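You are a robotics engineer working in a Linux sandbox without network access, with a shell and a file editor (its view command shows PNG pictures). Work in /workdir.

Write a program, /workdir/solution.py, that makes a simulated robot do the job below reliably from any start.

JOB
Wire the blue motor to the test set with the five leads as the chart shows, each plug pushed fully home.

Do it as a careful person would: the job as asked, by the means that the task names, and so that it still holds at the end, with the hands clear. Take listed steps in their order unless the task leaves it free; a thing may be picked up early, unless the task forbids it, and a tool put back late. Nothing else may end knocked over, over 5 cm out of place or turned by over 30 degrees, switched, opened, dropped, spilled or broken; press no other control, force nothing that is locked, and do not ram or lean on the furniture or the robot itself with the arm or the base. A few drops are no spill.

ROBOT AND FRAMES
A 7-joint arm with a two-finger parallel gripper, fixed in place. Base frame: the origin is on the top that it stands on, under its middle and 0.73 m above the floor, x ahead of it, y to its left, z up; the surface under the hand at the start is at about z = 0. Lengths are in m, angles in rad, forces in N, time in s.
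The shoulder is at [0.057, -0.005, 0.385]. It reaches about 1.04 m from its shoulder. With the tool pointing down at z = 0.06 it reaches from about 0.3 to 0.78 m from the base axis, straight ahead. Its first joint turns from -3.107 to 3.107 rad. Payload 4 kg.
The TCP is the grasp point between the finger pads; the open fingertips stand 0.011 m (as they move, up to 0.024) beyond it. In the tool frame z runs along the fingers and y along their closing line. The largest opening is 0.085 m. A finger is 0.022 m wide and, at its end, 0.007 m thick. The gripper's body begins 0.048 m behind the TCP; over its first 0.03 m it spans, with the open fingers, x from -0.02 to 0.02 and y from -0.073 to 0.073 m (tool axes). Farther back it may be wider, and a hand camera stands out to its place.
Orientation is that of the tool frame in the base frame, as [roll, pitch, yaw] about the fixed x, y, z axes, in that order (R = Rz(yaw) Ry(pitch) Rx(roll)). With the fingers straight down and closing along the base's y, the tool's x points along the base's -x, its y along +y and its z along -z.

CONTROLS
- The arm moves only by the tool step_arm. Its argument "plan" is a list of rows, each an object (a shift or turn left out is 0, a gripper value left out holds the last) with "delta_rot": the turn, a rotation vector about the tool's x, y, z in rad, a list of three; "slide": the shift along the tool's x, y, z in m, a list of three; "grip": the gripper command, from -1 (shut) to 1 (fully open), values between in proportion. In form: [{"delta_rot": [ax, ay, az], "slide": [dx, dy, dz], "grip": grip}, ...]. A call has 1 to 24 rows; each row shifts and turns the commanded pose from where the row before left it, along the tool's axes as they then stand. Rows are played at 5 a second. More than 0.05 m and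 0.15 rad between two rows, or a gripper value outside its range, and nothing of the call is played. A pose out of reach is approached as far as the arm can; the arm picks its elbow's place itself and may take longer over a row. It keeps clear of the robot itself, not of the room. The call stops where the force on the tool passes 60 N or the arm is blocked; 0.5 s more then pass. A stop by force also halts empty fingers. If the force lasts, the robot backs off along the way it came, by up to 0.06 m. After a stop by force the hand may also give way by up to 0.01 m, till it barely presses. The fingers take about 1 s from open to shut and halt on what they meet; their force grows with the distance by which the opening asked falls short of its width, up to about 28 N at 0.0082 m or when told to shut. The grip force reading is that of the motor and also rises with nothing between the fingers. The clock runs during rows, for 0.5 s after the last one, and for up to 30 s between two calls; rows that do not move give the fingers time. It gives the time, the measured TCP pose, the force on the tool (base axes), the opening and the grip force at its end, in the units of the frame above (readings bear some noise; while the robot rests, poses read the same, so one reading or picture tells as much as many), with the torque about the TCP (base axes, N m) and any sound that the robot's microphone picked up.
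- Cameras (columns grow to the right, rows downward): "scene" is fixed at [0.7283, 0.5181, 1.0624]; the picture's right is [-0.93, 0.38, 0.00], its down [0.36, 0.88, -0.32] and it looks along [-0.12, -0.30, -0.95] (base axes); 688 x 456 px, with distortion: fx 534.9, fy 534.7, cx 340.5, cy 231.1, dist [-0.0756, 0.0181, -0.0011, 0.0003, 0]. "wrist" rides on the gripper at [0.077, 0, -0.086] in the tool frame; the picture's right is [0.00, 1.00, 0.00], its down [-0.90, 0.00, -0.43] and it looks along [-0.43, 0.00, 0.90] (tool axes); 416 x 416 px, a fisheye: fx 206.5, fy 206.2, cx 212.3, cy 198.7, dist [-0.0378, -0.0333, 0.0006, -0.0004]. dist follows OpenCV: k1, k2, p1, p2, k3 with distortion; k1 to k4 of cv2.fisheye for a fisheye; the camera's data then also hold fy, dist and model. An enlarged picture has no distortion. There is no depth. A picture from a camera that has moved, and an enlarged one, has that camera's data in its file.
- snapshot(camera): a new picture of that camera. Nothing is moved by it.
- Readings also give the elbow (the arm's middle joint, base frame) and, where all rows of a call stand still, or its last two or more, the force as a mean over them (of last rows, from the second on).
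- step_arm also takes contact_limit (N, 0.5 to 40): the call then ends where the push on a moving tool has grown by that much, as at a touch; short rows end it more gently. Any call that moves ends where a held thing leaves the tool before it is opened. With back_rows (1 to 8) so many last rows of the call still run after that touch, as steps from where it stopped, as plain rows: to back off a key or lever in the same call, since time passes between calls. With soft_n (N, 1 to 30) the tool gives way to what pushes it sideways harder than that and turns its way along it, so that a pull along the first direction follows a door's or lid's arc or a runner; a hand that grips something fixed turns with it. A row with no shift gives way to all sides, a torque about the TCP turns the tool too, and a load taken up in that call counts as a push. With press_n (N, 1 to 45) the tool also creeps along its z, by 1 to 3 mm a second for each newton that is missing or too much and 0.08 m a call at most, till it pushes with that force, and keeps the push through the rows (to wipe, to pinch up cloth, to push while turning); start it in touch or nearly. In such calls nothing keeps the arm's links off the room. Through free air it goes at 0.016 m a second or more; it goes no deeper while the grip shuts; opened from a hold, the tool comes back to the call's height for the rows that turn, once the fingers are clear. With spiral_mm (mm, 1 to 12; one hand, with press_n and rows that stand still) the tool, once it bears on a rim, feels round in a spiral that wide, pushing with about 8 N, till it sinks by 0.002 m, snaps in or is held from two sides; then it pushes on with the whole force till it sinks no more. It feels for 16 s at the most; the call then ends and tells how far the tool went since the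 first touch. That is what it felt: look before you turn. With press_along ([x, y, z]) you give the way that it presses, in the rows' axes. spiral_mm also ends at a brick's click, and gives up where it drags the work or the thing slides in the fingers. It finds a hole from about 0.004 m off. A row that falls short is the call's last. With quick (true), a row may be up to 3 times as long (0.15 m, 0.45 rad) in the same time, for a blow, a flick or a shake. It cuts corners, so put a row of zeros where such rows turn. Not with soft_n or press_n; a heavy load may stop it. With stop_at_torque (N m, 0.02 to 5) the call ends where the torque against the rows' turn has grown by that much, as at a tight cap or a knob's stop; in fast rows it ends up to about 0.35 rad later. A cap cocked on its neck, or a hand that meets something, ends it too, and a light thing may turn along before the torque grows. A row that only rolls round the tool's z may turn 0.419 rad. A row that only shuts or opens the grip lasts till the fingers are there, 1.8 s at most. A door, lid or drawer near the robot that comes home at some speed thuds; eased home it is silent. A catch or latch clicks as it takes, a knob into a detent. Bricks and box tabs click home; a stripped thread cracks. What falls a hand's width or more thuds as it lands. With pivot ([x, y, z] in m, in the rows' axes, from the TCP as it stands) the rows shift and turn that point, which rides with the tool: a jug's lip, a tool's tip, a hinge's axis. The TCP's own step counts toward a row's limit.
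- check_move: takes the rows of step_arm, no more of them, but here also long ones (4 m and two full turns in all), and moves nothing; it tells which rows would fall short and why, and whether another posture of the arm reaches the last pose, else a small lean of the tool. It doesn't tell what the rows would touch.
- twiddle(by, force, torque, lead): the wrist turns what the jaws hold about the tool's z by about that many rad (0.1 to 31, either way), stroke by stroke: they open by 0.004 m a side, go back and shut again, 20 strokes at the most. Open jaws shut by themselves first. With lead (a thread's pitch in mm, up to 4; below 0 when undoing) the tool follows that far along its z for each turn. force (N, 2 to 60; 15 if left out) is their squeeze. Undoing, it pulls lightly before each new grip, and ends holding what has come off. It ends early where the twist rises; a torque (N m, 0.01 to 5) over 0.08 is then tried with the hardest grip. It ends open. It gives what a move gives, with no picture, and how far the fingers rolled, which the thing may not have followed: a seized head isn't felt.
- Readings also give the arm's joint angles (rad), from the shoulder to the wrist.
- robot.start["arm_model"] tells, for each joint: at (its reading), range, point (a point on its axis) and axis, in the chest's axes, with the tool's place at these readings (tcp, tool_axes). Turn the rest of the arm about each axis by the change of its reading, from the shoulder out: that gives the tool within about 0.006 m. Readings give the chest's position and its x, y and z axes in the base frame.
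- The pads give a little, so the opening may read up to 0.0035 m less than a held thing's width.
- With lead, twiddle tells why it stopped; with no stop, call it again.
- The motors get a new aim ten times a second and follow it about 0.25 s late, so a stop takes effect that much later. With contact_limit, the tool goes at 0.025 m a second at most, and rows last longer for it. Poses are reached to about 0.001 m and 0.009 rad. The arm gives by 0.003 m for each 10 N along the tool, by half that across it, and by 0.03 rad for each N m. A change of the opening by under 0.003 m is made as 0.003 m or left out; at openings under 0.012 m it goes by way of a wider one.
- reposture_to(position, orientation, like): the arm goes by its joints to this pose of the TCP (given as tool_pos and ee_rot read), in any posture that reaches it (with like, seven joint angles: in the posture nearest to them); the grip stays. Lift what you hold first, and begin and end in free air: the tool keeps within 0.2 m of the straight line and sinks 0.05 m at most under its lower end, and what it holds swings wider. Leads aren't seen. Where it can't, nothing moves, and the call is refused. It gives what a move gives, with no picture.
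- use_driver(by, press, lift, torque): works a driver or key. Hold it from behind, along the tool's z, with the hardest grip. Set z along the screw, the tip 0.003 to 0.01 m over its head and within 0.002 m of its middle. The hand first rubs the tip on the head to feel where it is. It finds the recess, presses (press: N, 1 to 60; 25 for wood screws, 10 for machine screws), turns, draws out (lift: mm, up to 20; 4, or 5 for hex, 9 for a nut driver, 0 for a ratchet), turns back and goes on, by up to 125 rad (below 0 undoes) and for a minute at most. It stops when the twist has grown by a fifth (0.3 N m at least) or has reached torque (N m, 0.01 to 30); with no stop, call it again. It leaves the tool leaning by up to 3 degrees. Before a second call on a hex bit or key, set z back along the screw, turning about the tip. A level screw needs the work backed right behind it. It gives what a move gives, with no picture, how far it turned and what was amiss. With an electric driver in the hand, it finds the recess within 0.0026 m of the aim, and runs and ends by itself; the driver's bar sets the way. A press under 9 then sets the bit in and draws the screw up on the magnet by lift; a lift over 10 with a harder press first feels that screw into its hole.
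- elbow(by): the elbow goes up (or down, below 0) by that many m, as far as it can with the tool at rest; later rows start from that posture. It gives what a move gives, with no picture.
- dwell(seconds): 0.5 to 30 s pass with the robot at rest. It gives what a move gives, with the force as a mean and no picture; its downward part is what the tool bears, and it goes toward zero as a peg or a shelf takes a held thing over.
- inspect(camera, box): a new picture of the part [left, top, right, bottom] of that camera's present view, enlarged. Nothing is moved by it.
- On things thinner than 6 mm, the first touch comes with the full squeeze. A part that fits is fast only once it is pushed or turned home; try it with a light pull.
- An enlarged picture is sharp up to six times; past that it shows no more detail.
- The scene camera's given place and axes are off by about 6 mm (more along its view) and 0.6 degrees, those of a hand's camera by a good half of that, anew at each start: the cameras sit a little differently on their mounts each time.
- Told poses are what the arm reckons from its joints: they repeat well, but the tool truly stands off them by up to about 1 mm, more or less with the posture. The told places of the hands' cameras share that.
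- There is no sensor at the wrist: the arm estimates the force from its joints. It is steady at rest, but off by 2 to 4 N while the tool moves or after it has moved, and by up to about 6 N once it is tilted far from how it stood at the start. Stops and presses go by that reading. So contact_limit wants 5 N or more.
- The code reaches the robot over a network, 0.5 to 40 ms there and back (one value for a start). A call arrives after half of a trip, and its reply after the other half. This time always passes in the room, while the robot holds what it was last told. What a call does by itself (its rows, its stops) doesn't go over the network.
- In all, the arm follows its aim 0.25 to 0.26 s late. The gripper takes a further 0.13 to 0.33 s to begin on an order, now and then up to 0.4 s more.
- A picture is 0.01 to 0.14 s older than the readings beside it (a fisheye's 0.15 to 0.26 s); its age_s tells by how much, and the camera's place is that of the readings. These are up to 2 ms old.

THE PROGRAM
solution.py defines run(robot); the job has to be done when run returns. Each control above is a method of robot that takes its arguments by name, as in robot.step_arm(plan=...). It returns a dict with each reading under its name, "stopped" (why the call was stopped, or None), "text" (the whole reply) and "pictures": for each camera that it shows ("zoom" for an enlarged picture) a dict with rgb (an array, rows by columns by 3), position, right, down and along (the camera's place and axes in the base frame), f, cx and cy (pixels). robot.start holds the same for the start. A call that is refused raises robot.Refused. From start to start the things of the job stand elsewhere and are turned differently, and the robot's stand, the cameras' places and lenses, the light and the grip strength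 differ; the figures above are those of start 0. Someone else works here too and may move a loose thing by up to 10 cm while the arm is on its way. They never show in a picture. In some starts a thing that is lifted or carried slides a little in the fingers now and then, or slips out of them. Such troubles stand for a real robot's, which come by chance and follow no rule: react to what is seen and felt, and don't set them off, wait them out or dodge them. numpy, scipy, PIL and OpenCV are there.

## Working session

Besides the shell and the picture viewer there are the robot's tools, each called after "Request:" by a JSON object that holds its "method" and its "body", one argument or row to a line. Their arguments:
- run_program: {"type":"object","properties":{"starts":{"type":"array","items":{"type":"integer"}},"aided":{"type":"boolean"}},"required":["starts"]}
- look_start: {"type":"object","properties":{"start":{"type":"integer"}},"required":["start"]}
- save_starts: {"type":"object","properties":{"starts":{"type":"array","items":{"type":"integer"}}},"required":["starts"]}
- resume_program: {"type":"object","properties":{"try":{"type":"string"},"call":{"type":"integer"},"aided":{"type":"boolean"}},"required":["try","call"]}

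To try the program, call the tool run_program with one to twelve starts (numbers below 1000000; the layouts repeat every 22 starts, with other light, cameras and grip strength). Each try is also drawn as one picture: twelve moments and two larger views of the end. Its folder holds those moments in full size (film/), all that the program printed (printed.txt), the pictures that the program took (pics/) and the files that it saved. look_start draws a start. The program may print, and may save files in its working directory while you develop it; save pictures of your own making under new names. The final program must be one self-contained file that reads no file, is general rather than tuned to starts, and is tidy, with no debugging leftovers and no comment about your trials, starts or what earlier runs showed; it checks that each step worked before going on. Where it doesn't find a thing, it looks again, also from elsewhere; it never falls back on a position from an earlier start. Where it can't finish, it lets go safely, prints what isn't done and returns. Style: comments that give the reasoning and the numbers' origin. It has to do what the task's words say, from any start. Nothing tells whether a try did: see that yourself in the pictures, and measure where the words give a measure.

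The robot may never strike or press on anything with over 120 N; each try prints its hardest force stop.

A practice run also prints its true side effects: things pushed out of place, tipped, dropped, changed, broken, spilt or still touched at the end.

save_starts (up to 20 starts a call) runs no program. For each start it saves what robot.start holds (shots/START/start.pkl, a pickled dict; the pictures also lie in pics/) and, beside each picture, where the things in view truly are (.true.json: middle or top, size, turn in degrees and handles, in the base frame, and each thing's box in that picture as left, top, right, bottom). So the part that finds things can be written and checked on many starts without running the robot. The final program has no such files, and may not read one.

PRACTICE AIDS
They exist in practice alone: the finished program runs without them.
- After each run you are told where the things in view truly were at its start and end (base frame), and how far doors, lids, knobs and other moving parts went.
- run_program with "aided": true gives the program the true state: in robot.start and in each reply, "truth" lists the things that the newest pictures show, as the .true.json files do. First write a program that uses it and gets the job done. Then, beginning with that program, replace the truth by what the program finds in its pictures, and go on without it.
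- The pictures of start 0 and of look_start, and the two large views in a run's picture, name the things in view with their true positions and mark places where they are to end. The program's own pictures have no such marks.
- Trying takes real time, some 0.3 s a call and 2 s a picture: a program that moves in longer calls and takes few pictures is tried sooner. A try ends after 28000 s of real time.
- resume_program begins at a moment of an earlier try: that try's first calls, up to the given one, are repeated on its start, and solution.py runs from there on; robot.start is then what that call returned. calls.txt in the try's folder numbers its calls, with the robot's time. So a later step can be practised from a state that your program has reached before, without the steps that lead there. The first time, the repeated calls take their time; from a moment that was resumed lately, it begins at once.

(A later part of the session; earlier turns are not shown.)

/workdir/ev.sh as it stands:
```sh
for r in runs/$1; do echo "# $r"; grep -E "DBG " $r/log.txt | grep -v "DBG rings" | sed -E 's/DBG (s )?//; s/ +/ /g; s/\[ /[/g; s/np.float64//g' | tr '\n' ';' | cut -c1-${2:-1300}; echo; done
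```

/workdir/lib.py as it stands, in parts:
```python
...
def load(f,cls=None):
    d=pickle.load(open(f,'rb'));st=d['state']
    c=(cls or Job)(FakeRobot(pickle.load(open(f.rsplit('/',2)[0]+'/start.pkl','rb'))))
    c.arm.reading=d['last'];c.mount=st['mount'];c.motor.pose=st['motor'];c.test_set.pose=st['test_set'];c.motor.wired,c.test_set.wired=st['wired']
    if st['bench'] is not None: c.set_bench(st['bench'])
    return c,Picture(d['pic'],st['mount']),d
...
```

```bash
cd /workdir; cat src/e_job.py
```

```text
# ---------------------------------------------------------------- the job

HOVER = 0.045           # height above a grip for the last look
LOOK_GAP = 0.04         # the fingers leave the plug and its surroundings in view
ROOM = 0.004            # between hand and device, twice the error of their poses
HIGH = PIN + 0.095      # height above a seat at which the pin passes over the arches of seated cables
OVER = PIN + 0.06       # height above a seat from which the rings are measured
BACK_OFF = frame((0, 0, -0.04))     # along the fingers, this takes the pads off a seated plug


class Grip:
    """A way to take a lying plug, or a piece of its cable.

    The pads meet it `back` behind its front face, tilted by `tilt` toward the camera's
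    side (the pin's, unless `flip`) and rolled by `roll` about the plug.  They open to
    `gap`, and their lowest corner comes down to `floor` above the bench.
    """

    def __init__(self, back, gap, tilt=np.pi / 2 - SLANT, roll=0.0, flip=False, floor=0.0):
        self.back, self.gap, self.tilt, self.roll, self.flip, self.floor = back, gap, tilt, roll, flip, floor

    def pose(self, plug):
        sink = (plug[2, 3] - self.floor - (self.gap / 2 + PAD_THICK) * abs(np.sin(self.roll))) / np.cos(self.roll)
        # The plug's axis cuts a chord off the pad's lowest corner; its middle is the grip point.
        slope = np.tan(max(self.tilt, 1e-3))
        ahead = (min(sink / slope, 2 * PAD_HALF) - sink * slope) / 2
        point = np.array([-PAD_HALF, 0, TIP_Z]) + turn([0, -self.tilt, 0]) @ (ahead, 0, -sink)
        rotation = turn(plug[:3, 2] * self.roll) @ hand_rotation(bearing(plug[:3, 2]) + np.pi * self.flip, self.tilt)
        return frame(apply(plug, (0, 0, -self.back)) - rotation @ point, rotation)

    def along(self):
        """The stretch of the plug beside which the pads are lower than a cable's top."""
        reach = 0.0055 if self.tilt > 0.5 else PAD_HALF
        return -self.back + np.linspace(-reach, reach, 12)

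    def lands_free(self, plug):
        """Whether the pads come down on bare bench, and shut without catching a cable."""
        across = np.arange(plug.pose[2, 3] + 0.0025, self.gap / 2 + PAD_THICK + 0.0005, 0.001)
        return plug.view.clutter(plug.pose, np.r_[across, -across], self.along(), but=plug.colour) < 0.85

    def is_crossed(self, plug):
        """Whether another cable lies across the plug just there."""
        return plug.view.clutter(plug.pose, (-0.003, 0.0, 0.003), self.along(), but=plug.colour) > 0.85


# Grips from which a plug can go straight into its socket.  Nearer than 0.018 m to the
# front the pads would meet the panel, farther than 0.024 m they would leave the body.
FINE_GRIPS = [Grip(back, gap) for gap in (0.022, 0.018) for back in (0.021, 0.024, 0.018)]
# Grips that only serve to move a plug to a bare spot, the best first.  A tilt adds reach,
# a roll leans the hand off a device, and a floor keeps the pads above cables.
TILTS = ((0, False), (20, False), (0, True), (20, True), (35, False), (10, False), (48, False), (35, True))
BODY_GRIPS = [Grip(back, 0.018, rad(tilt), rad(roll), flip, floor)
              for rolls, floor in (((0,), 0.0), ((12, -12), 0.0), ((0,), 0.0045))
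              for tilt, flip in TILTS for back in (0.015, 0.023, 0.008) for roll in rolls if tilt <= 35 or not floor]
# A hand that stands askew to the plug gets past a corner.  The plug is then 0.028 m across,
# and the pads either turn it straight or hold it by its ends.
ASKEW = rad(30)
ASKEW_GRIPS = [Grip(0.012, 0.034, rad(tilt), rad(roll)) for tilt, roll in ((0, 0), (20, 0), (12, 0), (30, 0), (0, 12), (0, -12))]
CABLE_GRIPS = [Grip(0.0, 0.013, rad(tilt), flip=flip) for tilt, flip in TILTS[:5]]


class Wiring(Cell):
    def __init__(self, robot):
        super().__init__(robot)
        self.trail = []         # while a lead is held: the poses that lead back to where it lay
        self.misses = []        # tool poses of grips that didn't work

    def has_missed(self, pose):
        return any(distance < 0.007 and angle < 0.2 for distance, angle in (apart(pose, miss) for miss in self.misses))

    def tether_allows(self, colour, points, length):
        """Whether the points are in reach of that much cable from the lead's seated plug, if it has one."""
        tops = [apply(device.socket(name), UP * (BODY + TAPER)) for device in self.devices
                for name, wired in device.wired.items() if wired == colour]
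        # The bends at both ends and round the devices take up 0.08 m.
        return np.all([np.linalg.norm(points - top, axis=-1) < length - 0.08 for top in tops], axis=0)

    def is_overhung(self, points):
        """Whether wired leads hang over the points.  They would close over a hand there, and hook it as it rose."""
        u, v, _ = self.on_bench(points).T
        motor, test_set = (self.on_bench(device.pose[:3, 3]) for device in self.devices)
        return (bool(set(self.motor.wired.values()) & set(self.test_set.wired.values()))
                & (u > motor[0] - 0.03) & (u < test_set[0] + 0.03) & (v < max(motor[1], test_set[1]) + 0.15))

    def is_fenced_in(self, plug):
        """Whether a wired lead is seen to pass before the plug, or within 0.025 m of it."""
        strip = self.bench @ frame(self.on_bench(plug.middle))
        points = apply(strip, list(itertools.product(np.arange(-0.025, 0.026, 0.002), np.arange(-0.025, 0.1, 0.002), [0])))
        return any(self.overview.picture.sample(points[None], self.overview.solid[colour])[0][self.overview.sees(points)].max(initial=0) > 0.5
                   for colour in set(self.motor.wired.values()) & set(self.test_set.wired.values()))

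    def neighbours_clear(self, grip, plug):
        """The least distance from the hand, in the grip's pose, to other loose plugs."""
        boxes = [box for other in self.loose if np.linalg.norm(other.middle - plug[:3, 3]) < 0.15
                 for box in other.boxes()]
        return hand_clearance(boxes, [grip.pose(plug)], grip.gap).min() if boxes else 1.0

    def descent(self, grip, plug):
        """The way down to a grip and the hand's least distance to the devices on it."""
        pose = grip.pose(plug)
        way = [aloft(pose), shifted(pose, UP * HOVER), pose]
        boxes = self.obstacles()
        return way, min(hand_clearance(boxes, in_steps(way[0], way[1:2]), LOOK_GAP).min(),
                        hand_clearance(boxes, in_steps(way[1], way[2:], step=0.015), grip.gap).min())

    def is_feasible(self, grip, piece, least=ROOM):
        way, room = self.descent(grip, piece.pose)
        return room > least and self.arm.best_merit(way, self.obstacles() + [BENCH]) > 0

    def seats(self, device, socket, held):
        """The plug's poses at home, with the tool's, in which the hand clears seated plugs.

        The hand always leans back: at the front or sides its camera would hook a cable.
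        """
        for lean in rad([-90, -75, -105, -60, -120, -45]):
            home = device.socket(socket) @ frame(rotation=hand_rotation(lean, 0))
            seat = home @ inverse(held)
            way = in_steps(shifted(seat, UP * OVER), [seat, seat @ BACK_OFF], step=0.01)
            if hand_clearance(self.obstacles() + [BENCH], way, 0.02).min() > 0.001:
                yield lean, seat

    def sweep(self, device, seat):
        """Poses with the pin just clear of the panel, from behind the socket to before it.

        Seated cables arch over their neighbours, and would get pinched under a plug that
        came straight down.  Coming from behind, the plug pushes them away to the front.
        """
        poses = [shifted(seat, UP * (PIN + 0.0015) + device.pose[:3, 1] * v) for v in (-0.025, -0.018, -0.01, 0, 0.009)]
        free = np.minimum(*(hand_clearance(self.obstacles(), [shifted(pose, UP * z) for pose in poses], 0.013)
                            for z in (0.0, OVER - PIN)))
        return [pose for pose, room in zip(poses, free) if room > 0.003] or poses[3:4]

    def run_in(self, device, seat):
        """The way to above a seat; the plug comes in from the front, trailing its cable."""
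        front, behind = shifted(seat, UP * HIGH + device.pose[:3, 1] * 0.09), self.sweep(device, seat)[0]
        return [front, raised_to(behind, front[2, 3]), raised_to(behind, seat[2, 3] + OVER)]

    def carries(self, lift, device, seat, held):
        """Ways that begin with the poses of the lift and end above a seat."""
        front, *rest = self.run_in(device, seat)
        for swing, rise in ((0.5, 0.6), (0.2, 0.85), (0.0, 0.85), (0.2, 1.2)):
            middle = frame(blend(lift[-1], front, 0.6)[:3, 3], blend(lift[-1], front, swing)[:3, :3])
            middle[2, 3] = lift[-1][2, 3] + rise * (front[2, 3] - lift[-1][2, 3])
            way = [*lift, middle, front, *rest]
            poses = in_steps(way[0], way[1:], step=0.02)
            tips = np.array([apply(pose @ held, (0, 0, PIN)) for pose in poses])
            if min(hand_clearance(self.obstacles(), poses, 0.013).min(), clearance(self.obstacles(), tips).min()) > 0.003:
                yield way

    def routes(self, grip, plug, device, socket, rearing=0.0):
        """Whole ways from a grip to the socket, each with the hand's lean there and the carry.

        The plug may first rear up by an angle.  A cable that lies across its own then slides
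        off, instead of being scooped up by the arch that forms behind an upright plug.
        """
        start = grip.pose(plug)
        held = inverse(start) @ plug
        lift = [plug @ frame((up, 0, -back), turn([0, part * rearing, 0])) @ inverse(held)
                for up, back, part in (((0.015, 0, 0), (0.08, 0.01, 0.6), (0.16, 0.06, 1)) if rearing else [(0.03, 0, 0)])]
        for lean, seat in self.seats(device, socket, held):
            for carry in itertools.islice(self.carries(lift, device, seat, held), 2):
                yield [start] + carry + [self.sweep(device, seat)[0], seat, seat @ BACK_OFF], lean, carry

    def rearings(self, plug):
        """The angles by which a plug may rear up, the best first; not where a cable would slide off the bench."""
        behind = np.arange(-0.15, -BODY, 0.002)
        is_overlaid = self.overview.clutter(plug.pose, np.linspace(-0.012, 0.012, 13), behind, but=plug.colour) > 0.5
        is_inland = self.on_bench(apply(plug.pose, behind[:, None] * UP))[:, 1].max() < -0.07
        return rad([25, 15, 0] if is_overlaid and is_inland else [0])

    def approach(self, lead_in, routes):
        """Go to the start of `lead_in` in a posture that does for it and one of the routes; returns that, or None."""
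        for least in (0.55, 0.3, 0.0):
            for route in routes:
                if self.arm.travel(lead_in + route[0], self.obstacles() + [BENCH], least):
                    return route
        return None

    def take(self, plug, device, socket):
        """Take a plug where it lies, if it can go straight to its socket from there.

        Returns its pose in the hand, the hand's lean at the socket and the carry, or None.
        """
        def suits(grip):
            # A neighbour that is brushed by a millimetre just rolls aside.
            return (grip.lands_free(plug) and not grip.is_crossed(plug) and not self.has_missed(grip.pose(plug.pose))
                    and self.neighbours_clear(grip, plug.pose) > -0.001 and self.descent(grip, plug.pose)[1] > 0.005)

        grip = next(filter(suits, FINE_GRIPS), None)
        for rearing in self.rearings(plug) if grip else ():
            route = self.approach(self.descent(grip, plug.pose)[0], list(self.routes(grip, plug.pose, device, socket, rearing)))
            if route:
                self.debug(*(("rear", np.degrees(rearing).round()) if rearing else ("rings",)))
                return self.pick_up(self.look_again(plug, grip), grip), *route[1:]
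        self.debug("noroute" if grip else "nogrip", [(int(g.lands_free(plug)), int(g.is_crossed(plug)), round(1000 * self.neighbours_clear(g, plug.pose)), round(1000 * self.descent(g, plug.pose)[1])) for g in FINE_GRIPS[3:4]])
        return None

    def look_again(self, plug, grip):
        """From above the plug: go down till the camera is close, and return the plug's exact pose."""
        self.arm.open_to(LOOK_GAP)
        self.arm.move([shifted(grip.pose(plug.pose), UP * HOVER)])
        self.arm.rest()
        view = self.close_view(plug)
        pose = fit_outline(view.picture, plug.pose)
        if not view.shows_body(plug.colour, pose):
            raise Trouble(f"the {plug.colour} plug is not where it was")
        return pose

    def shut_on(self, piece, grip, width=None):
        """From just above a plug or a piece of cable: go down and shut.  Returns its pose in the hand."""
        arm, pose = self.arm, grip.pose(piece)
        # A touch on the bench fixes the plug's depth in the pads better than the told pose does.
        arm.attempt([shifted(pose, -UP * (0.0 if grip.floor else 0.004))], step=0.004, contact_limit=7)
        if arm.pose[2, 3] - pose[2, 3] > 0.0028:
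            raise Trouble("the fingers landed on something")
        arm.open_to(0)
        self.trail = [arm.pose]
        if not -0.002 < arm.gap - (width or 2 * piece[2, 3]) < (0.017 if grip in ASKEW_GRIPS else 0.002):
            raise Trouble("the fingers didn't get the lead alone")
        return inverse(pose) @ piece

    def pick_up(self, piece, grip, width=None):
        arm, pose = self.arm, grip.pose(piece)
        self.misses.append(pose)
        arm.open_to(grip.gap)
        arm.move([shifted(pose, UP * 0.03)])
        arm.settle_at(shifted(pose, UP * 0.016))
        held = self.shut_on(piece, grip, width)
        self.misses.pop()
        return held

    def carry(self, way):
        self.trail += way
        self.arm.move(way, step=0.025, angle=0.1)

    def lower(self, pose):
        self.arm.attempt([shifted(pose, UP * 0.001)], step=0.005, contact_limit=7)

    def let_go(self):
        self.arm.open_to(min(self.arm.gap + 0.009, FULL_GAP))
        self.trail = []
        self.arm.attempt([shifted(self.arm.pose, UP * 0.03)], step=0.015)

    def bare_spots(self, plug, device, socket):
        """Poses near the plug from which it could go straight to its socket, the best first."""
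        way_out = bearing(self.bench[:3, 0]) + (np.pi if device is self.motor else 0)
        shifts = np.arange(-0.2, 0.201, 0.01)
        trials = np.array(list(itertools.product(shifts, shifts, rad([0, 15, -15, 30, -30]))))
        fronts = apply(flat_frame(*plug.pose[:3, 3], way_out), trials * (1, 1, 0))
        pins = np.c_[np.cos(way_out + trials[:, 2]), np.sin(way_out + trials[:, 2]), np.zeros(len(trials))]
        # The pads need 0.02 m to each side of the body, the pin and the tail half as much.
        along, need = np.array([(0.012, 0.01), (-0.008, 0.017), (-0.02, 0.021), (-0.032, 0.019), (-0.05, 0.008)]).T
        points = fronts[:, None] + along[:, None] * pins[:, None]
        spare = (self.overview.bare_radius(points, plug.colour) - need).min(1)
< truncated lines 257-384 >
...owards), np.zeros(len(towards))]
        corners = np.array([(x, y, TIP_Z) for x in (-PAD_HALF, PAD_HALF) for y in (-PAD_THICK, PAD_THICK)])
        # The hand shows its narrow side to what is in the way.  It draws the plug's middle
        # away from that, or else its front a longer way along it.
        for back, stroke, sides in ((0.02, 0.035, (180, 0)), (0.006, 0.065, (90, -90, 60, -60))):
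            point = apply(plug.pose, (0, 0, -back)) * (1, 1, 0)
            gain = openness(point + stroke * outs) - openness(point)
            # A lean takes the hand off the obstacle, and a slant adds reach.
            for slant, i, lean, side, behind in itertools.product(
                    rad([0, 12, -12, 25, -25, 40, -40]), [i for i in np.argsort(-gain)[:5] if gain[i] > 0.015],
                    rad([0, 15, 30, 40]), rad(sides), (0.01, 0.013, 0.017, 0.022, 0.027)):
                rotation = turn(outs[i] * slant) @ turn(np.cross(UP, outs[i]) * lean) @ hand_rotation(towards[i] + side, 0)
                tips = corners @ rotation.T
                lead = tips @ (0.1 * outs[i] - UP)
                corner = tips[lead > lead.max() - 0.001].mean(0)        # the lowest of the leading edge
                start = frame(point - behind * outs[i] - corner, rotation)
                way = [aloft(start), shifted(start, UP * 0.02), start, shifted(start, outs[i] * (behind + stroke))]
                if (hand_clearance(boxes, [start], 0.0).min() > 0.003
                        and hand_clearance(plug.boxes(), in_steps(way[1], way[2:3], step=0.004), 0.0).min() > 0.0015
                        and hand_clearance(boxes, in_steps(way[0], way, step=0.015), 0.0).min() > 0.003):
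                    yield way

    def rake(self, plug):
        """Draw out a plug that lies too near to something for any grip; False if it doesn't, or can't be."""
        if any(self.is_feasible(grip, piece) for grip, piece, _ in self.body_holds(plug) if not grip.floor):
            return False
        arm = self.arm
        for way in self.rakes(plug):
            if not self.has_missed(way[2]) and arm.travel(way, self.obstacles() + [BENCH]):
                self.misses.append(way[2])
                arm.open_to(0)
                arm.move(way[1:2])
                arm.settle_at(way[1])
                arm.attempt([shifted(way[2], -UP * 0.003)], step=0.004, contact_limit=7)
                height = arm.pose[2, 3] - way[2][2, 3]
                self.debug("rake", round(height, 4), self.on_bench(plug.middle)[:2].round(2).tolist())
                # It clears the bench by 0.001 m; if it has landed on the lead, it bears on that by as much.
                lift = UP * (height + (0.001 if height < 0.003 else -0.001))
                arm.attempt([shifted(pose, lift) for pose in way[2:]], step=0.005, contact_limit=15)
                return True
        return False

    def held_pose(self, meant):
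        """The plug's pose in the hand as the camera sees it now, and how well that fits."""
        plug = self.arm.pose @ meant
        picture = self.enlarge(apply(plug, plug_patch((-0.012, 0.012), (-BODY - 0.014, PIN + 0.008))))
        plug, fit = fit_held(picture, plug)
        return inverse(self.arm.pose) @ plug, fit

    def remeasure(self, device, socket):
        """Correct the device's pose by its free rings, seen in the posture in which the plug goes in."""
        free = sorted(device.free_sockets(),
                      key=lambda name: np.linalg.norm(np.subtract(device.sockets[name], device.sockets[socket])))[:3]
        picture, rings = self.read_rings(device, 0.005, free)
        if not rings and len(free) < 3:     # cables may hide the last ones; the pin will tell
            self.debug("norings")
            return
        slack = np.array([0.003, 0.003, 0.0005, 0.001, 0.001, 0.005])
        pose, misfit = fit_panel(picture, device, rings, slack) if rings else (None, np.inf)
        if misfit > 0.0004:
            device.may_have_moved = True
            raise Trouble(f"the sockets of the {device.name} are not where they were")
        self.debug("rings", list(rings), device.socket(socket), pose @ frame((*device.sockets[socket], 0)))
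        device.pose = pose

    def enter(self, device, seat):
        """Put the pin into the hole, and tell whether it went in; `seat` is the tool's pose with the plug home."""
        arm, sweep = self.arm, self.sweep(device, seat)
        if not arm.attempt([shifted(sweep[0], UP * 0.004)], step=0.005, contact_limit=15):
            return False
        arm.attempt([sweep[0], sweep[-1]], step=0.005, contact_limit=8)
        # The hole takes a pin from 0.0015 m off, and the camera is least sure along its view, which
        # runs along v.  The pin hops from place to place, since dragging it would swing the plug.
        for u, v in ((0, 0), (0, 0.002), (0, -0.002), (0.0018, 0), (-0.0018, 0), (0, 0.004), (0, -0.004)):
            over = shifted(seat, device.pose[:3, :3] @ (u, v, PIN + 0.002))
            arm.settle_at(over)
            # The pin slides in for 0.009 m against 6 N at most, so more force means it is on the rim.
            arm.attempt([shifted(over, -UP * 0.01)], step=0.002, contact_limit=10)
            depth = PIN + seat[2, 3] - arm.pose[2, 3]
            self.debug("hop", round(depth * 1000, 1))
            if depth > 0.003:
                return True
            arm.attempt([raised_to(arm.pose, over[2, 3])], step=0.004)
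        return False

    def push_home(self):
        """Push the entered plug till its catch snaps, and tell whether it did."""
        arm, start = self.arm, self.arm.pose
        # The catch takes about 18 N, and the outstretched arm gives by up to 0.015 m under 30 N.
        arm.attempt([shifted(start, -UP * 0.032)], step=0.002, contact_limit=28)
        self.debug("push", "snap" in arm.sounds, round((arm.pose[2, 3] - start[2, 3]) * 1000, 1))
        # In giving, the arm also presses sideways, which can wedge the pin.  Small circles free it.
        for radius, force in ((0.001, 25), (0.0018, 28), (0.0012, 33)):
            if "snap" in arm.sounds or arm.pose[2, 3] < start[2, 3] - 0.014:
                break
            circle = [shifted(arm.pose, radius * np.array([np.cos(part), np.sin(part), 0])) for part in rad(np.arange(0, 360, 45))]
            arm.play(arm.rows([arm.pose] + circle + [arm.pose]), press_n=force, press_along=(start[:3, :3].T @ -UP).tolist())
            self.debug("circle", "snap" in arm.sounds, round((arm.pose[2, 3] - start[2, 3]) * 1000, 1), arm.force.tolist())
        if "snap" not in arm.sounds:
            return False
        # At a stop the hand gives way, and can draw the plug back by 0.002 m.  So the last push
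        # has no stop, and is eased off before the fingers open.
        for force in (20, 4):
            arm.play([{}] * 3, press_n=force, press_along=(start[:3, :3].T @ -UP).tolist())
            self.debug("pressed", round((arm.pose[2, 3] - start[2, 3]) * 1000, 1), round(arm.force[2]), arm.sounds.count("snap"))
        return True

    def draw_out(self, seat):
        """Draw the pin straight out; never so hard that the device, of 50 N, comes along."""
        arm = self.arm
        arm.attempt([shifted(arm.pose, UP * 0.002)], step=0.002)
        drawn = arm.attempt([raised_to(arm.pose, seat[2, 3] + PIN + 0.012)], step=0.003, contact_limit=30)
        self.debug("drawn", drawn, arm.force.tolist(), arm.gap)
        return drawn and arm.gap > 0.011

    def leave_in(self, colour, device, socket):
        self.arm.open_to(0.022)
        self.trail, device.wired[socket] = [], colour
        self.arm.attempt([self.arm.pose @ BACK_OFF], step=0.02)

    def wire(self, colour, device, socket, meant, lean, carry):
        """Take the plug in the hand to its socket and push it home; `meant` is its pose in the hand."""
        arm = self.arm
        self.carry(carry)
        for _ in range(3):
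            arm.rest()
            self.remeasure(device, socket)
            held, fit = self.held_pose(meant)
            self.debug("over", round(np.degrees(rotvec((inverse(meant) @ held)[:3, :3])[1]), 1), round(fit, 1), meant, held)
            # The hand makes up for the plug's swing, so that the pin goes in upright.
            seat = device.socket(socket) @ frame(rotation=hand_rotation(lean, 0)) @ inverse(held)
            # A plug with all its rims in sight fits by 4 or more.
            if fit < 2.5 or apart(meant, held)[1] > rad(15) or hand_clearance(self.obstacles(), [seat], 0.013).min() < -0.001:
                raise Trouble("the plug has slid in the fingers")
            arm.sounds = ""
            has_snapped = self.enter(device, seat) and self.push_home()
            if has_snapped or not self.draw_out(seat):
                self.leave_in(colour, device, socket)
                if not has_snapped:     # either its catch holds it after all, or it has slipped out of the fingers
                    self.check_sockets(device)
                return
            arm.move([raised_to(arm.pose, carry[-1][2, 3]), carry[-1]], step=0.02)
        device.may_have_moved = True
        raise Trouble("the plug doesn't go home")

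    def hauls(self, device, socket):
        """Ways to unplug a lead, lift it and lay it along the front of the bench, toward the other device.

        Each is the way to the grip, the way up, the way down, and what wire() needs to put the plug back.
        """
        outward = 1 if device is self.test_set else -1
        along, u = bearing(self.bench[:3, 0]), self.on_bench(device.pose[:3, 3])[0]
        for height, span, beyond, twist in itertools.product((0.58, 0.52), (0.61, 0.53), (0.1, 0.03, -0.04), rad([90, 60, 30])):
            # The loose plug touches down 0.09 m from the edge, clear of the wired leads.
            foot = apply(self.bench, (u + outward * beyond, -0.09, 0))
            spot = lying_plug(*(foot - outward * span * self.bench[:3, 0])[:2], along + np.pi * (outward > 0))
            end = FINE_GRIPS[0].pose(spot)
            held = inverse(end) @ spot
            top = frame(foot + UP * height, hand_rotation(along - np.pi / 2 - outward * twist, 0)) @ inverse(held)
            down = [shifted(end, UP * 0.08 - spot[:3, 2] * 0.1), shifted(end, UP * 0.015 - spot[:3, 2] * 0.01), end]
            if hand_clearance(self.obstacles(), in_steps(top, down), 0.022).min() > 0.01:
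                for lean, seat in self.seats(device, socket, held):
                    run_in = self.run_in(device, seat)
                    yield ([aloft(seat @ BACK_OFF), seat @ BACK_OFF, seat], [shifted(seat, UP * HIGH), run_in[0], top],
                           down, (held, lean, run_in))

    def lay_afresh(self, colour, device, socket):
        """Bring a lead's loose plug into the open by lifting the lead from its seated end till it dangles."""
        arm = self.arm
        self.rise()
        del device.wired[socket]
        hauls = [(sum(haul[:3], []), haul) for haul in self.hauls(device, socket)]
        haul = self.approach([], hauls)
        device.wired[socket] = colour
        if not haul:
            raise Trouble(f"the {colour} lead can't be laid afresh")
        (_, before, seat), up, down, way_back = haul[1]
        arm.open_to(0.022)
        arm.move([before])
        arm.attempt([seat], step=0.005, contact_limit=12)
        arm.open_to(0)
        if abs(arm.gap - 2 * PLUG_RADIUS) > 0.002 or not self.draw_out(seat):
            self.leave_in(colour, device, socket)
            raise Trouble(f"the {colour} plug doesn't come out")
        del device.wired[socket]
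        self.trail = down[::-1]
        # A free lead weighs under 1 N; the limit is set by the force reading's drift.
        if not arm.attempt(up, step=0.005, angle=0.02, contact_limit=14) and arm.gap > 0.011:
            self.wire(colour, device, socket, *way_back)
            raise Trouble(f"the {colour} lead is caught")
        arm.move(down[:-1], step=0.02, angle=0.08)
        self.lower(down[-1])
        self.let_go()

    def recover(self):
        """Take a lead that is still held back to where it lay, and free the hand."""
        arm = self.arm
        if self.trail and arm.gap > 0.002:
            trail = self.trail[:1] + in_steps(self.trail[0], self.trail[1:], step=0.01)
            nearest = int(np.argmin([apart(arm.pose, pose)[0] for pose in trail]))
            if nearest < 2 or arm.attempt(trail[nearest - 1:0:-1], step=0.005, angle=0.03, contact_limit=18):
                self.lower(trail[0])
            self.let_go()
        self.trail = []
        self.rise()

    def connect(self, colour, device, socket, failures, is_last_resort):
        """One attempt to get a plug of that colour into the socket, or at least nearer to that."""
        if device.may_have_moved:
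            self.find_again(device)
        plug = self.find_plug(colour, device)
        is_overhung = self.is_overhung(plug.middle)
        if is_overhung and self.is_fenced_in(plug) and not is_last_resort:
            raise OutOfReach(f"the {colour} plug lies under the wired leads")
        # An overhung plug is first moved into the open, unless its cable keeps drawing it back.
        taken = (not is_overhung or failures >= 3) and self.take(plug, device, socket)
        if not taken and not self.rake(plug):
            taken = self.take_aside(plug, device, socket)
        if taken:
            self.wire(colour, device, socket, *taken)

    def trouble_in(self, step, *arguments):
        """Do a step.  If it goes wrong, free the hand and return the trouble; otherwise None."""
        try:
            step(*arguments)
        except Trouble as trouble:
            self.debug("TROUBLE", trouble)
            self.recover()
            return trouble
        return None

    def wire_lead(self, colour):
        # The test set comes first, as its lower panel takes up too little cable to drag the other plug.
        ends, failures, dead_ends = list(zip((self.test_set, self.motor), CHART[colour])), 0, 0
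        for _ in range(18):
            open_ends = [(device, socket) for device, socket in ends if socket not in device.wired]
            if not open_ends or dead_ends >= 5:
                return
            self.debug("=====", colour, open_ends[0][0].name)
            trouble = self.trouble_in(self.connect, colour, *open_ends[0], failures, dead_ends >= 2)
            failures = 0 if open_ends[0][1] in open_ends[0][0].wired else failures + 1
            if isinstance(trouble, OutOfReach) or failures >= 7:
                failures, dead_ends = 0, dead_ends + 1
                if len(open_ends) == 1 and dead_ends < 5:
                    self.debug("afresh")
                    self.trouble_in(self.lay_afresh, colour, *next(end for end in ends if end not in open_ends))
                # Either way the other end has the next turn.
                ends = open_ends[::-1] if len(open_ends) == 2 else ends

    def debug(self, *a):
        pass
```

```bash
cd /workdir; cat src/d_job.py; diff src/e_job.py src_ctx13/e_job.py; diff src/d_job.py src_ctx13/d_job.py;  diff src/a_base.py src_ctx13/a_base.py; diff src/b_see.py src_ctx13/b_see.py; diff src/c_plugs.py src_ctx13/c_plugs.py
```

```text
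# ---------------------------------------------------------------- the workplace

CRUISE_Z = 0.25         # the lowest point of the hand passes over seated cables at this height
CAMERA_TILT = rad(25.5)  # the camera looks this far off the tool's z, toward the fingers


def aloft(pose):
    return shifted(pose, UP * max(0.0, CRUISE_Z - apply(pose, hand_points(0.02))[:, 2].min()))


def view_pose(target, distance, side, tilt, aim):
    """The tool pose that shows the target `aim` above the picture's middle, clear of the fingers."""
    rotation = hand_rotation(side, tilt)
    ray = np.array([np.sin(aim - CAMERA_TILT), 0, np.cos(aim - CAMERA_TILT)])
    return frame(target - rotation @ (CAMERA_AT + distance * ray), rotation)


class Cell:
    """What is known of the workplace, and the ways to look at it."""

    def __init__(self, robot):
        self.robot, self.arm = robot, Arm(robot)
        self.motor, self.test_set = new_motor(), new_test_set()
        self.devices = (self.motor, self.test_set)
        self.mount = np.eye(4)
        self.lens = robot.start["pictures"]["wrist"]
        self.bench = None       # frame on the front edge, level with the test set: x along it, y outward
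        self.backdrop = []
        self.overview, self.loose = None, []

    def obstacles(self):
        boxes = STAND + self.backdrop
        for device in self.devices:
            if device.pose is not None:
                boxes = boxes + device.boxes() + device.plug_boxes()
        return boxes

    def set_bench(self, edge):
        """Lay the bench frame on that edge, and keep the arm off the chart and the wall."""
        self.bench = edge
        # The chart (0.42 m wide, 0.265 m high) stands behind the test set's right half, 0.40 m or more
        # from the edge, and leans back by 33 degrees.
        chart = Box(self.bench @ frame((0, -0.40, 0), turn([rad(33), 0, 0])), (-0.24, -0.1, 0), (0.38, 0, 0.32))
        # The bench is 0.70 m deep.  The elbow is 0.02 m thicker than the links, and strays by 0.04 m.
        self.arm.wall = Box(self.bench, (-2, -2, -1), (2, -0.64, 2))
        self.backdrop = [chart, self.arm.wall]

    def on_bench(self, points):
        """Points in the bench frame."""
        return apply(inverse(self.bench), points)

    def snapshot(self):
        return Picture(self.robot.snapshot(camera="wrist")["pictures"]["wrist"], self.mount)

    def enlarge(self, points):
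        """An enlarged picture of the part of the wrist camera's view that holds the points."""
        # The camera's told place rides with the tool, so the lens's first picture tells the box.
        lens = Picture(self.lens, self.mount)
        lens.pose = self.arm.pose @ frame(CAMERA_AT, turn([0, -CAMERA_TILT, 0]) @ turn(UP * np.pi / 2)) @ self.mount
        # Beyond 125 px from the middle an undistorted picture spends its pixels on the rim.
        pixels = np.clip(lens.project(points), lens.centre - 125, lens.centre + 125)
        middle = (pixels.min(0) + pixels.max(0)) / 2
        half = max(np.ptp(pixels, axis=0).max() / 2, 35)       # six times is the sharpest
        middle = np.clip(middle, lens.centre - 125 + half, lens.centre + 125 - half)
        box = np.round(np.r_[middle - half, middle + half]).astype(int).tolist()
        return Picture(self.robot.inspect(camera="wrist", box=box)["pictures"]["zoom"], self.mount)

    def rise(self):
        above = aloft(self.arm.pose)
        if apart(self.arm.pose, above)[0] > 0.005:
            self.arm.attempt([above])

    def go_to(self, poses):
        """Take the hand to the first of the poses that it can get to from above."""
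        self.rise()
        boxes = self.obstacles() + [BENCH]
        for pose in poses:
            way = [aloft(pose), pose]
            if hand_clearance(boxes, in_steps(way[0], way), self.arm.gap).min() < 0.012:
                continue
            if self.arm.travel(way, boxes):
                self.arm.move([pose])
                self.arm.rest()
                return True
        return False

    def look_down(self, target, distance, side, aim=rad(15)):
        """Put the camera over the target, with its side as near to `side` as the arm allows."""
        return self.go_to(view_pose(target, distance, side + rad(swing), CAMERA_TILT - aim + rad(lean), aim)
                          for lean in (0, 20, -20) for swing in (0, 45, -45, 90, -90, 180))

    def spot(self, device, picture, centre, reach):
        """Take the device's rough pose from a wide picture, if it shows there."""
        score, pose = match_panel(picture, device, centre, reach, rad(np.arange(-180, 180, 6)))
        # A panel in full view correlates by 0.6 to 0.8, other things by 0.45 at most.
        if score > 0.5:
            device.pose = match_panel(picture, device, pose[:3, 3], 0.02,
                                      bearing(pose[:3, 0]) + rad(np.arange(-6, 6.1, 1.5)))[1]
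        return score > 0.5

    def first_views(self):
        """The pictures of the start, then new ones toward the left, away from the wall."""
        yield from (Picture(self.robot.start["pictures"][camera], np.eye(4)) for camera in ("scene", "wrist"))
        for toward, radius in ((15, 0.5), (40, 0.45), (15, 0.35), (25, 0.65)):
            self.look_down(apply(flat_frame(0, 0, 0.1, rad(toward)), (radius, 0, 0)), 0.37, rad(toward))
            yield self.snapshot()

    def find_devices(self):
        """Rough poses of the bench's edge and of both devices."""
        for count, picture in enumerate(self.first_views()):
            found = [device for device in self.devices
                     if device.pose is not None or self.spot(device, picture, np.array([0.45, 0.1, 0.1]), 0.4)]
            if len(found) == 2 or found and count:
                break
        else:
            raise Trouble("neither the motor nor the test set is to be seen")
        # They stand in a row along the bench, 0.28 m apart and some 0.3 m from its edge.
        row = flat_frame(*found[-1].pose[:2, 3], 0.0, bearing(sum(device.pose[:3, 0] for device in found)))
        row = row @ frame((0.28 * (found[-1] is self.motor), 0, 0))
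        if len(found) == 2:
            row = flat_frame(*row[:3, 3], bearing(self.test_set.pose[:3, 3] - self.motor.pose[:3, 3] + 0.4 * row[:3, 0]))
        self.take_edge(Picture(self.robot.start["pictures"]["scene"], np.eye(4)), row @ frame((0, 0.3, 0)))
        for device in self.devices:
            if device.pose is None:
                device.pose = row @ frame((-0.28 * (device is self.motor), 0, device.height))
            self.locate(device)

    def locate(self, device):
        """Look from above for a device within 0.15 m of where it is thought to be."""
        for u, v, side in ((0, 0, 0), (0, 0.05, -90), (0.08, 0.05, 45), (-0.08, 0.05, -45)):
            if (self.look_down(apply(device.pose, (u, v, 0)), 0.3, bearing(self.bench[:3, 0]) + rad(side))
                    and self.spot(device, self.snapshot(), device.pose[:3, 3], 0.15)):
                return
        raise Trouble(f"the {device.name} is not to be seen")

    def take_edge(self, picture, guess):
        contrast, edge = find_edge(picture, guess)
        edge = edge if contrast > 0.3 else guess      # the true edge has 0.45 or more
        self.set_bench(edge @ frame((apply(inverse(edge), guess[:3, 3])[0], 0, 0)))

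    def read_rings(self, device, reach, names):
        """An enlarged picture of those sockets, and the rings found in it."""
        around = np.vstack([plane_grid(device.socket(name), *[0.01 + reach] * 3).reshape(-1, 3) for name in names])
        picture = self.enlarge(around)
        return picture, find_rings(picture, device, names, reach)

    def face(self, device, side, tilt):
        """Point the camera at a device's sockets from that side of it, with the hand at that tilt (degrees)."""
        middle = apply(device.pose, (*np.mean(list(device.sockets.values()), axis=0), 0))
        side = bearing(device.pose[:3, 0]) + rad(side)
        return self.go_to(view_pose(middle, 0.21, side + rad(swing), rad(tilt), rad(10)) for swing in (0, 30, -30))

    def sight(self, device, side, tilt):
        """Fit a device to its free rings.  Returns the picture, the device and the rings; None if they don't show."""
        free = device.free_sockets()
        if not self.face(device, side, tilt):
            return None
        picture, rings = self.read_rings(device, 0.012, free)
        if len(rings) < max(1, len(free) - 1):
            return None
        pose, misfit = fit_panel(picture, device, rings, np.array([0.01, 0.01, 0.001, 0.005, 0.005, 0.1]))
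        if misfit > 0.0004:
            return None
        device.pose = pose
        return picture, device, rings

    def survey(self):
        """Find both devices, measure the camera's mount on their rings, and then the bench's edge."""
        self.find_devices()
        # Views from several sides and slants tell a shifted camera from a shifted device.
        views = [(self.test_set, 0, 20), (self.test_set, -90, -25), (self.test_set, -90, 20),
                 (self.motor, -90, -25), (self.motor, 0, 20), (self.motor, 90, 20), (self.motor, -90, 40)]
        sightings = list(filter(None, itertools.starmap(self.sight, views)))
        if any(sum(seen is device for _, seen, _ in sightings) < 2 for device in self.devices):
            raise Trouble("too few good views of the sockets")
        self.mount, poses = calibrate(sightings)
        for device, pose in poses.items():
            device.pose = pose
        # The scene camera puts the edge up to 0.025 m off, and plugs lie as near to it as that.
        if self.look_down(apply(self.bench, (-0.15, -0.1, 0)), 0.45, bearing(self.bench[:3, 1]), aim=0.0):
            self.take_edge(self.snapshot(), self.bench)

    def find_again(self, device):
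        """Bring the pose of a device up to date; it keeps the old one if nothing better is seen."""
        device.may_have_moved, known = False, device.pose
        with contextlib.suppress(Trouble):
            self.locate(device)
        distance, angle = apart(known, device.pose)
        if distance < 0.006 and angle < rad(4):     # within the error of a wide picture
            device.pose = known
        return self.sight(device, -90, -25) or self.sight(device, -90, 20)

    def check_sockets(self, device):
        """Strike off the sockets that have lost their plug."""
        if device.wired and (self.face(device, -90, -25) or self.face(device, -90, -10)):
            for name, rays in self.read_rings(device, 0.003, list(device.wired))[1].items():
                if len(rays) >= 44:     # of 48; seen aslant, a plug hides a quarter of its ring
                    del device.wired[name]

    def bench_view(self, picture, centre, radius):
        return BenchView(picture, centre, radius, self.bench, self.obstacles() + finger_boxes(self.arm.pose, self.arm.gap))

    def lookouts(self, device):
        """Places (u, v, camera side) in the bench frame to look down on, the device's own end first."""
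        motor = self.on_bench(self.motor.pose[:3, 3])[0]
        ends = [(motor - 0.13, -0.13, np.pi), (0.14, -0.13, 0.0)]
        own, other = ends if device is self.motor else ends[::-1]
        return [own, (motor / 2, -0.17, -np.pi / 2), (own[0], -0.27, own[2]), other, (motor / 2, -0.05, own[2])]

    def overlook(self, u, v, side):
        """Look down on that part of the bench, and note the loose plugs there."""
        centre = apply(self.bench, (u, v, 0))
        if not self.look_down(centre, 0.38, bearing(self.bench[:3, 0]) + side):
            return []
        self.overview = self.bench_view(self.snapshot(), centre, 0.36)
        self.loose = self.overview.plugs()
        return self.loose

    def close_view(self, plug):
        around = plane_grid(frame(plug.middle), 0.045, 0.045, 0.045).reshape(-1, 3)
        return self.bench_view(self.enlarge(around), plug.middle, 0.06)

    def look_closer(self, plug):
        """The plug as an enlarged picture shows it, or None if there is none after all."""
        view = self.close_view(plug)
        seen = view.plug_near(plug.colour, plug.middle)
        if seen.likeness < 0.35 or not view.sees(seen.middle):
            return None
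        pose = view.pin_first(plug.colour, fit_outline(view.picture, seen.pose, is_rough=True))
        return Plug(plug.colour, fit_outline(view.picture, pose), seen.likeness, view)

    def look_along(self, plug):
        """The pieces of a plug's cable, from an enlarged picture in which the fingers hide none of it."""
        middle = apply(plug.pose, (0, 0, -0.13))
        if not self.look_down(middle, 0.36, bearing(-self.bench[:3, 1])):
            return []
        picture = self.enlarge(plane_grid(frame(middle), 0.13, 0.13, 0.13).reshape(-1, 3))
        return list(self.bench_view(picture, middle, 0.13).cable(plug))

    def find_plug(self, colour, device):
        for u, v, side in self.lookouts(device):
            centre = apply(self.bench, (u, v, 0))
            plugs = [plug for plug in self.overlook(u, v, side) if plug.colour == colour]
            # Sure ones first, and of a lead's two plugs the nearer.
            for plug in sorted(plugs, key=lambda plug: np.linalg.norm(plug.middle - centre) + (plug.likeness < 0.55)):
                camera = self.overview.picture
                if np.abs(camera.project(plug.middle) - camera.centre).max() > 100:
                    self.look_down(plug.middle, 0.38, bearing(self.bench[:3, 0]) + side)
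                seen = self.look_closer(plug)
                if seen:
                    self.loose = [other for other in self.loose if other is not plug]
                    return seen
        raise OutOfReach(f"no loose {colour} plug is to be seen")
211c211
<     def shut_on(self, piece, grip, width=None):
---
>     def shut_on(self, piece, grip):
220c220
<         if not -0.002 < arm.gap - (width or 2 * piece[2, 3]) < (0.017 if grip in ASKEW_GRIPS else 0.002):
---
>         if not -0.002 < arm.gap - 2 * piece[2, 3] < (0.017 if grip in ASKEW_GRIPS else 0.002):
224c224
<     def pick_up(self, piece, grip, width=None):
---
>     def pick_up(self, piece, grip):
230c230
<         held = self.shut_on(piece, grip, width)
---
>         held = self.shut_on(piece, grip)
```

```bash
cd /workdir; mkdir -p src_ctx14; cp src/*.py src_ctx14/; cp exp.py src_ctx14/exp_ctx14.txt; sed -n 255,386p src/e_job.py; diff src/f_job.py src_ctx13/f_job.py | grep '^>' 
```

```text
        points = fronts[:, None] + along[:, None] * pins[:, None]
        spare = (self.overview.bare_radius(points, plug.colour) - need).min(1)
        inland = -self.on_bench(points)[..., 1].max(1)
        # Sideways is best: forward drags the cable, and back lays it in loops.  But a plug that is
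        # turned springs back unless the bend behind it is drawn out.  Every grip reaches from 0.33 to 0.76 m.
        ahead = trials[:, 0] - 0.08 * np.clip(abs(wrap(plug.yaw - way_out)) - rad(25), 0, 1)
        radius = np.linalg.norm(fronts, axis=1)
        merit = (np.minimum(spare, 0.012) - 0.08 * np.hypot(1.2 * ahead, trials[:, 1]) - 0.008 * np.abs(trials[:, 2])
                 + 0.15 * np.minimum(inland, 0.09) - 0.05 * np.abs(radius - np.clip(radius, 0.33, 0.76)))
        # A lead that is loose at both ends may slide off the bench if its slack bulges over the edge.
        is_fast = any(plug.colour in each.wired.values() for each in self.devices)
        slack = 0.2 if is_fast else -self.on_bench(plug.middle)[1] - 0.02
        allowed = ((spare > -0.003) & (inland > 0.045) & (trials[:, 0] > -slack) & ~self.is_overhung(fronts)
                   & self.tether_allows(plug.colour, points[:, -1], CABLE_LENGTH)
                   & (np.hypot(*trials[:, :2].T) + 0.05 * np.abs(trials[:, 2]) > 0.015))
        grip, judged = FINE_GRIPS[0], []
        for i in np.flatnonzero(allowed)[np.argsort(-merit[allowed])]:
            spot = lying_plug(*fronts[i, :2], way_out + trials[i, 2])
            if (all(np.linalg.norm(fronts[i] - other) > 0.035 for other in judged)
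                    and hand_clearance(self.obstacles(), [grip.pose(spot)], grip.gap).min() > 0.015):
                judged.append(fronts[i])
                if any(self.arm.best_merit(way, self.obstacles() + [BENCH]) > 0.25
                       for way, _, _ in self.routes(grip, spot, device, socket)):
                    yield spot

    @staticmethod
    def body_holds(plug):
        """Ways to take a plug: each is a grip, what it takes, and how far that lies behind the plug's front."""
        turned = [Plug(plug.colour, after(plug.pose, np.eye(6)[3] * yaw), plug.likeness, plug.view) for yaw in (ASKEW, -ASKEW)]
        return [(grip, plug, 0.0) for grip in BODY_GRIPS] + [(grip, piece, 0.0) for grip in ASKEW_GRIPS for piece in turned]

    def holds(self, plug):
        """Ways to take a lead in order to move its plug, the surest first."""
        @functools.lru_cache(maxsize=None)
        def risk(hold):
            grip, piece, back = hold
            tight = max(0.0, 1 - self.descent(grip, piece.pose)[1] / ROOM)
            return (max(0.0, 0.001 - self.neighbours_clear(grip, piece.pose)) / 0.001 + 3 * grip.is_crossed(piece)
                    + (1 + 2.5 * grip.tilt if grip.floor else 3 * (not grip.lands_free(piece)))
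                    + 4 * self.has_missed(grip.pose(piece.pose)) + (5 * back + (back / 0.13) ** 2) * (1 + grip.tilt)
                    + 1.5 * (grip in ASKEW_GRIPS) + (1 + 2 * tight if tight else 0)
                    + 3 * grip.tilt * self.is_overhung(plug.middle))

        def feasible(hold):
            return self.is_feasible(*hold[:2], least=0.0005)

        holds = sorted(self.body_holds(plug), key=risk)
        yield from filter(feasible, [hold for hold in holds if risk(hold) < 2])
        holds = [hold for hold in holds if risk(hold) >= 2]
        holds += [(grip, piece, back) for back, piece in self.look_along(plug)[1::2] for grip in CABLE_GRIPS
                  if not self.is_overhung(piece.pose[:3, 3])]
        yield from filter(feasible, sorted(holds, key=risk))

    def moves(self, plug, spots):
        """Pairs of a hold and a spot.  As a last resort the plug is only shifted, which takes less reach."""
        holds, again = itertools.tee(self.holds(plug))
        yield from ((hold, spot) for hold in holds for spot in spots)
        yield from ((hold, lying_plug(*spot[:2, 3], hold[1].yaw)) for hold in again for spot in spots)

    def way_aside(self, grip, piece, back, spot):
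        """The way on which a hold brings its plug to the spot, or None."""
        start, end = grip.pose(piece.pose), grip.pose(spot @ frame((piece.pose[2, 3] - spot[2, 3], 0, -back)))
        if back:
            # Hanging by its cable the plug touches down pin first, and is laid as the hand goes back.
            over = shifted(end, UP * (back + PIN) + spot[:3, 2] * (back + PIN))
            way = [shifted(start, UP * 0.02), raised_to(blend(start, over, 0.5), over[2, 3] + 0.015),
                   shifted(over, UP * 0.01), shifted(end, UP * 0.015), end]
            ways = [way] if self.tether_allows(piece.colour, over[:3, 3], CABLE_LENGTH + 0.06 - back) else []
        else:
            # The last bit goes pin first, which lays the cable straight behind the plug.
            before = shifted(end, UP * 0.025 - spot[:3, 2] * 0.02)
            ways = [[shifted(start, UP * 0.025), before, shifted(end, UP * 0.01), end],
                    [aloft(start), aloft(before), before, shifted(end, UP * 0.01), end]]
        least = min(ROOM, self.descent(grip, piece.pose)[1] - 0.001)
        return next((way for way in ways
                     if hand_clearance(self.obstacles(), in_steps(way[0], way, step=0.02), grip.gap).min() > least), None)

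    @staticmethod
    def pivot(grip, spot):
        """Poses from a grip on the plug at the spot to the first fine grip, with the pads just off the bench."""
        stages = np.linspace(*[(each.back, each.gap, each.tilt, each.roll) for each in (grip, FINE_GRIPS[0])], 4)
        return [shifted(Grip(*stage).pose(spot), UP * 0.002) for stage in stages[1:]]

    def regrip(self, grip, spot):
        """Change to a fine grip.  The pads stay round the plug, or its cable would swing it back."""
        fine, before = FINE_GRIPS[0], None
        for _ in range(5):
            self.arm.open_to(0.017)
            self.arm.move(self.pivot(grip, spot))
            meant = self.shut_on(spot, fine)
            slip = (inverse(meant) @ self.held_pose(meant)[0])[2, 3]
            self.debug("slip", round(slip * 1000, 1))
            if -0.0028 < slip < 0.0035:
                return meant
            # A bent cable walks the plug by about the same way each time that the pads open.
            found = spot @ frame(UP * slip)
            walk = 0.0 if before is None else (inverse(before) @ found)[2, 3]
            grip, spot, before = fine, found @ frame(UP * 0.8 * walk), found
        raise Trouble("the cable keeps drawing the plug out of the pads")

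    def take_aside(self, plug, device, socket):
        """Move a plug to a bare spot.  Returns as take() does; None if the plug had to be let go there."""
        spots = list(itertools.islice(self.bare_spots(plug, device, socket), 4))
        for (grip, piece, back), spot in self.moves(plug, spots):
            down, way = self.descent(grip, piece.pose)[0], self.way_aside(grip, piece, back, spot)
            if not way:
                continue
            route = None if piece is not plug or grip.flip else self.approach(
                down + way + self.pivot(grip, spot), list(self.routes(FINE_GRIPS[0], spot, device, socket))[:3])
            if route or self.arm.travel(down + way, self.obstacles() + [BENCH]):
                self.debug("rough", vars(grip), self.on_bench([plug.pose[:3, 3], piece.pose[:3, 3], spot[:3, 3]])[:, :2].round(2).tolist())
                self.pick_up(self.look_again(plug, grip) if piece is plug else piece.pose, grip)
                self.carry(way[:-1])
                self.lower(way[-1])
                if route:
                    self.trail = [way[-1]]
                    return self.regrip(grip, spot), *route[1:]
                self.let_go()
                return None
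        raise OutOfReach(f"there is no way to get at the {plug.colour} plug")

    def rakes(self, plug):
        """Ways on which the shut fingers come down behind a plug and draw it into the open."""
        def openness(points):
            # Inside a radius of 0.33 m the arm has to fold too tightly for most grips.
            return clearance(boxes, points) + 0.5 * np.minimum(np.linalg.norm(points, axis=-1), 0.33)

        boxes = self.obstacles()
        towards = bearing(self.bench[:3, 1]) + rad(np.arange(0, 360, 20))
        outs = np.c_[np.cos(towards), np.sin(towards), np.zeros(len(towards))]
        corners = np.array([(x, y, TIP_Z) for x in (-PAD_HALF, PAD_HALF) for y in (-PAD_THICK, PAD_THICK)])
        # The hand shows its narrow side to what is in the way.  It draws the plug's middle
> # ---------------------------------------------------------------- a lead that runs under the motor
```

```bash
cd /workdir; cp src_ctx13/e_job.py src/e_job.py; cat > hts.py <<'E'
import glob,pickle,sys,numpy as np
out=[]
for d in sorted(glob.glob('runs/0[2-5]*_start*')):
    fs=sorted(glob.glob(d+'/rec/*.pkl'))
    for f in fs[20:90]:
        try: st=pickle.load(open(f,'rb')).get('state')
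        except Exception as e: continue
        if st and not np.allclose(st['mount'],np.eye(4)):
            n=int(d.split('start')[-1]); out.append((n,round(st['test_set'][2,3]*1000,1),round(st['motor'][2,3]*1000,1),round(float(np.degrees(np.arccos(min(1,st['test_set'][2,2])))),2))); break
seen={}
for o in out: seen[o[0]]=o
for n in sorted(seen,key=lambda n:(n%22,n)): print(n%22,seen[n],end=' | ')
E
timeout 500 python hts.py | sed 's/np.float64//g'; grep -n "SET_HEIGHT" src/*.py
```

```text
2 (24, (70.6), (138.2), 0.15) | 3 (91, (70.0), (138.0), 0.09) | 4 (26, (69.7), (137.9), 0.22) | 5 (27, (70.2), (138.2), 0.07) | 6 (94, (70.9), (138.2), 0.56) | 7 (29, (70.2), (138.1), 0.65) | 7 (51, (69.8), (137.4), 0.53) | 8 (30, (70.6), (138.0), 1.16) | 8 (52, (69.5), (137.5), 0.7) | 8 (74, (70.2), (138.2), 0.3) | 9 (31, (70.8), (138.2), 0.67) | 9 (97, (70.2), (137.9), 0.66) | 10 (54, (69.8), (137.5), 0.41) | 10 (76, (71.2), (137.9), 2.04) | 10 (98, (71.2), (137.9), 2.79) | 11 (33, (69.6), (137.9), 0.15) | 11 (99, (70.1), (138.1), 0.08) | 12 (34, (70.4), (138.2), 0.19) | 12 (100, (71.0), (138.2), 1.07) | 13 (13, (72.7), (137.7), 0.91) | 13 (35, (73.2), (137.3), 0.5) | 13 (57, (73.0), (137.8), 0.16) | 13 (79, (72.7), (137.5), 1.06) | 14 (36, (70.1), (137.9), 0.29) | 15 (37, (70.5), (138.1), 1.27) | 15 (59, (70.8), (137.8), 1.47) | 16 (38, (70.4), (137.7), 0.88) | 17 (61, (70.9), (138.1), 0.79) | 18 (62, (70.1), (138.1), 0.86) | 19 (63, (70.4), (138.1), 0.05) | 20 (64, (70.5), (138.3), 1.22) | 21 (65, (70.0), (138.3), 0.21) | src/a_base.py:33:MOTOR_HEIGHT, SET_HEIGHT = 0.138, 0.070
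src/a_base.py:242:    return Device("test set", SET_HEIGHT, SET_SOCKETS, [((-0.12, -0.07, -0.07), (0.12, 0.07, 0.0))])
src/f_job.py:117:        return self.test_set.pose[2, 3] > SET_HEIGHT + 0.0019
```

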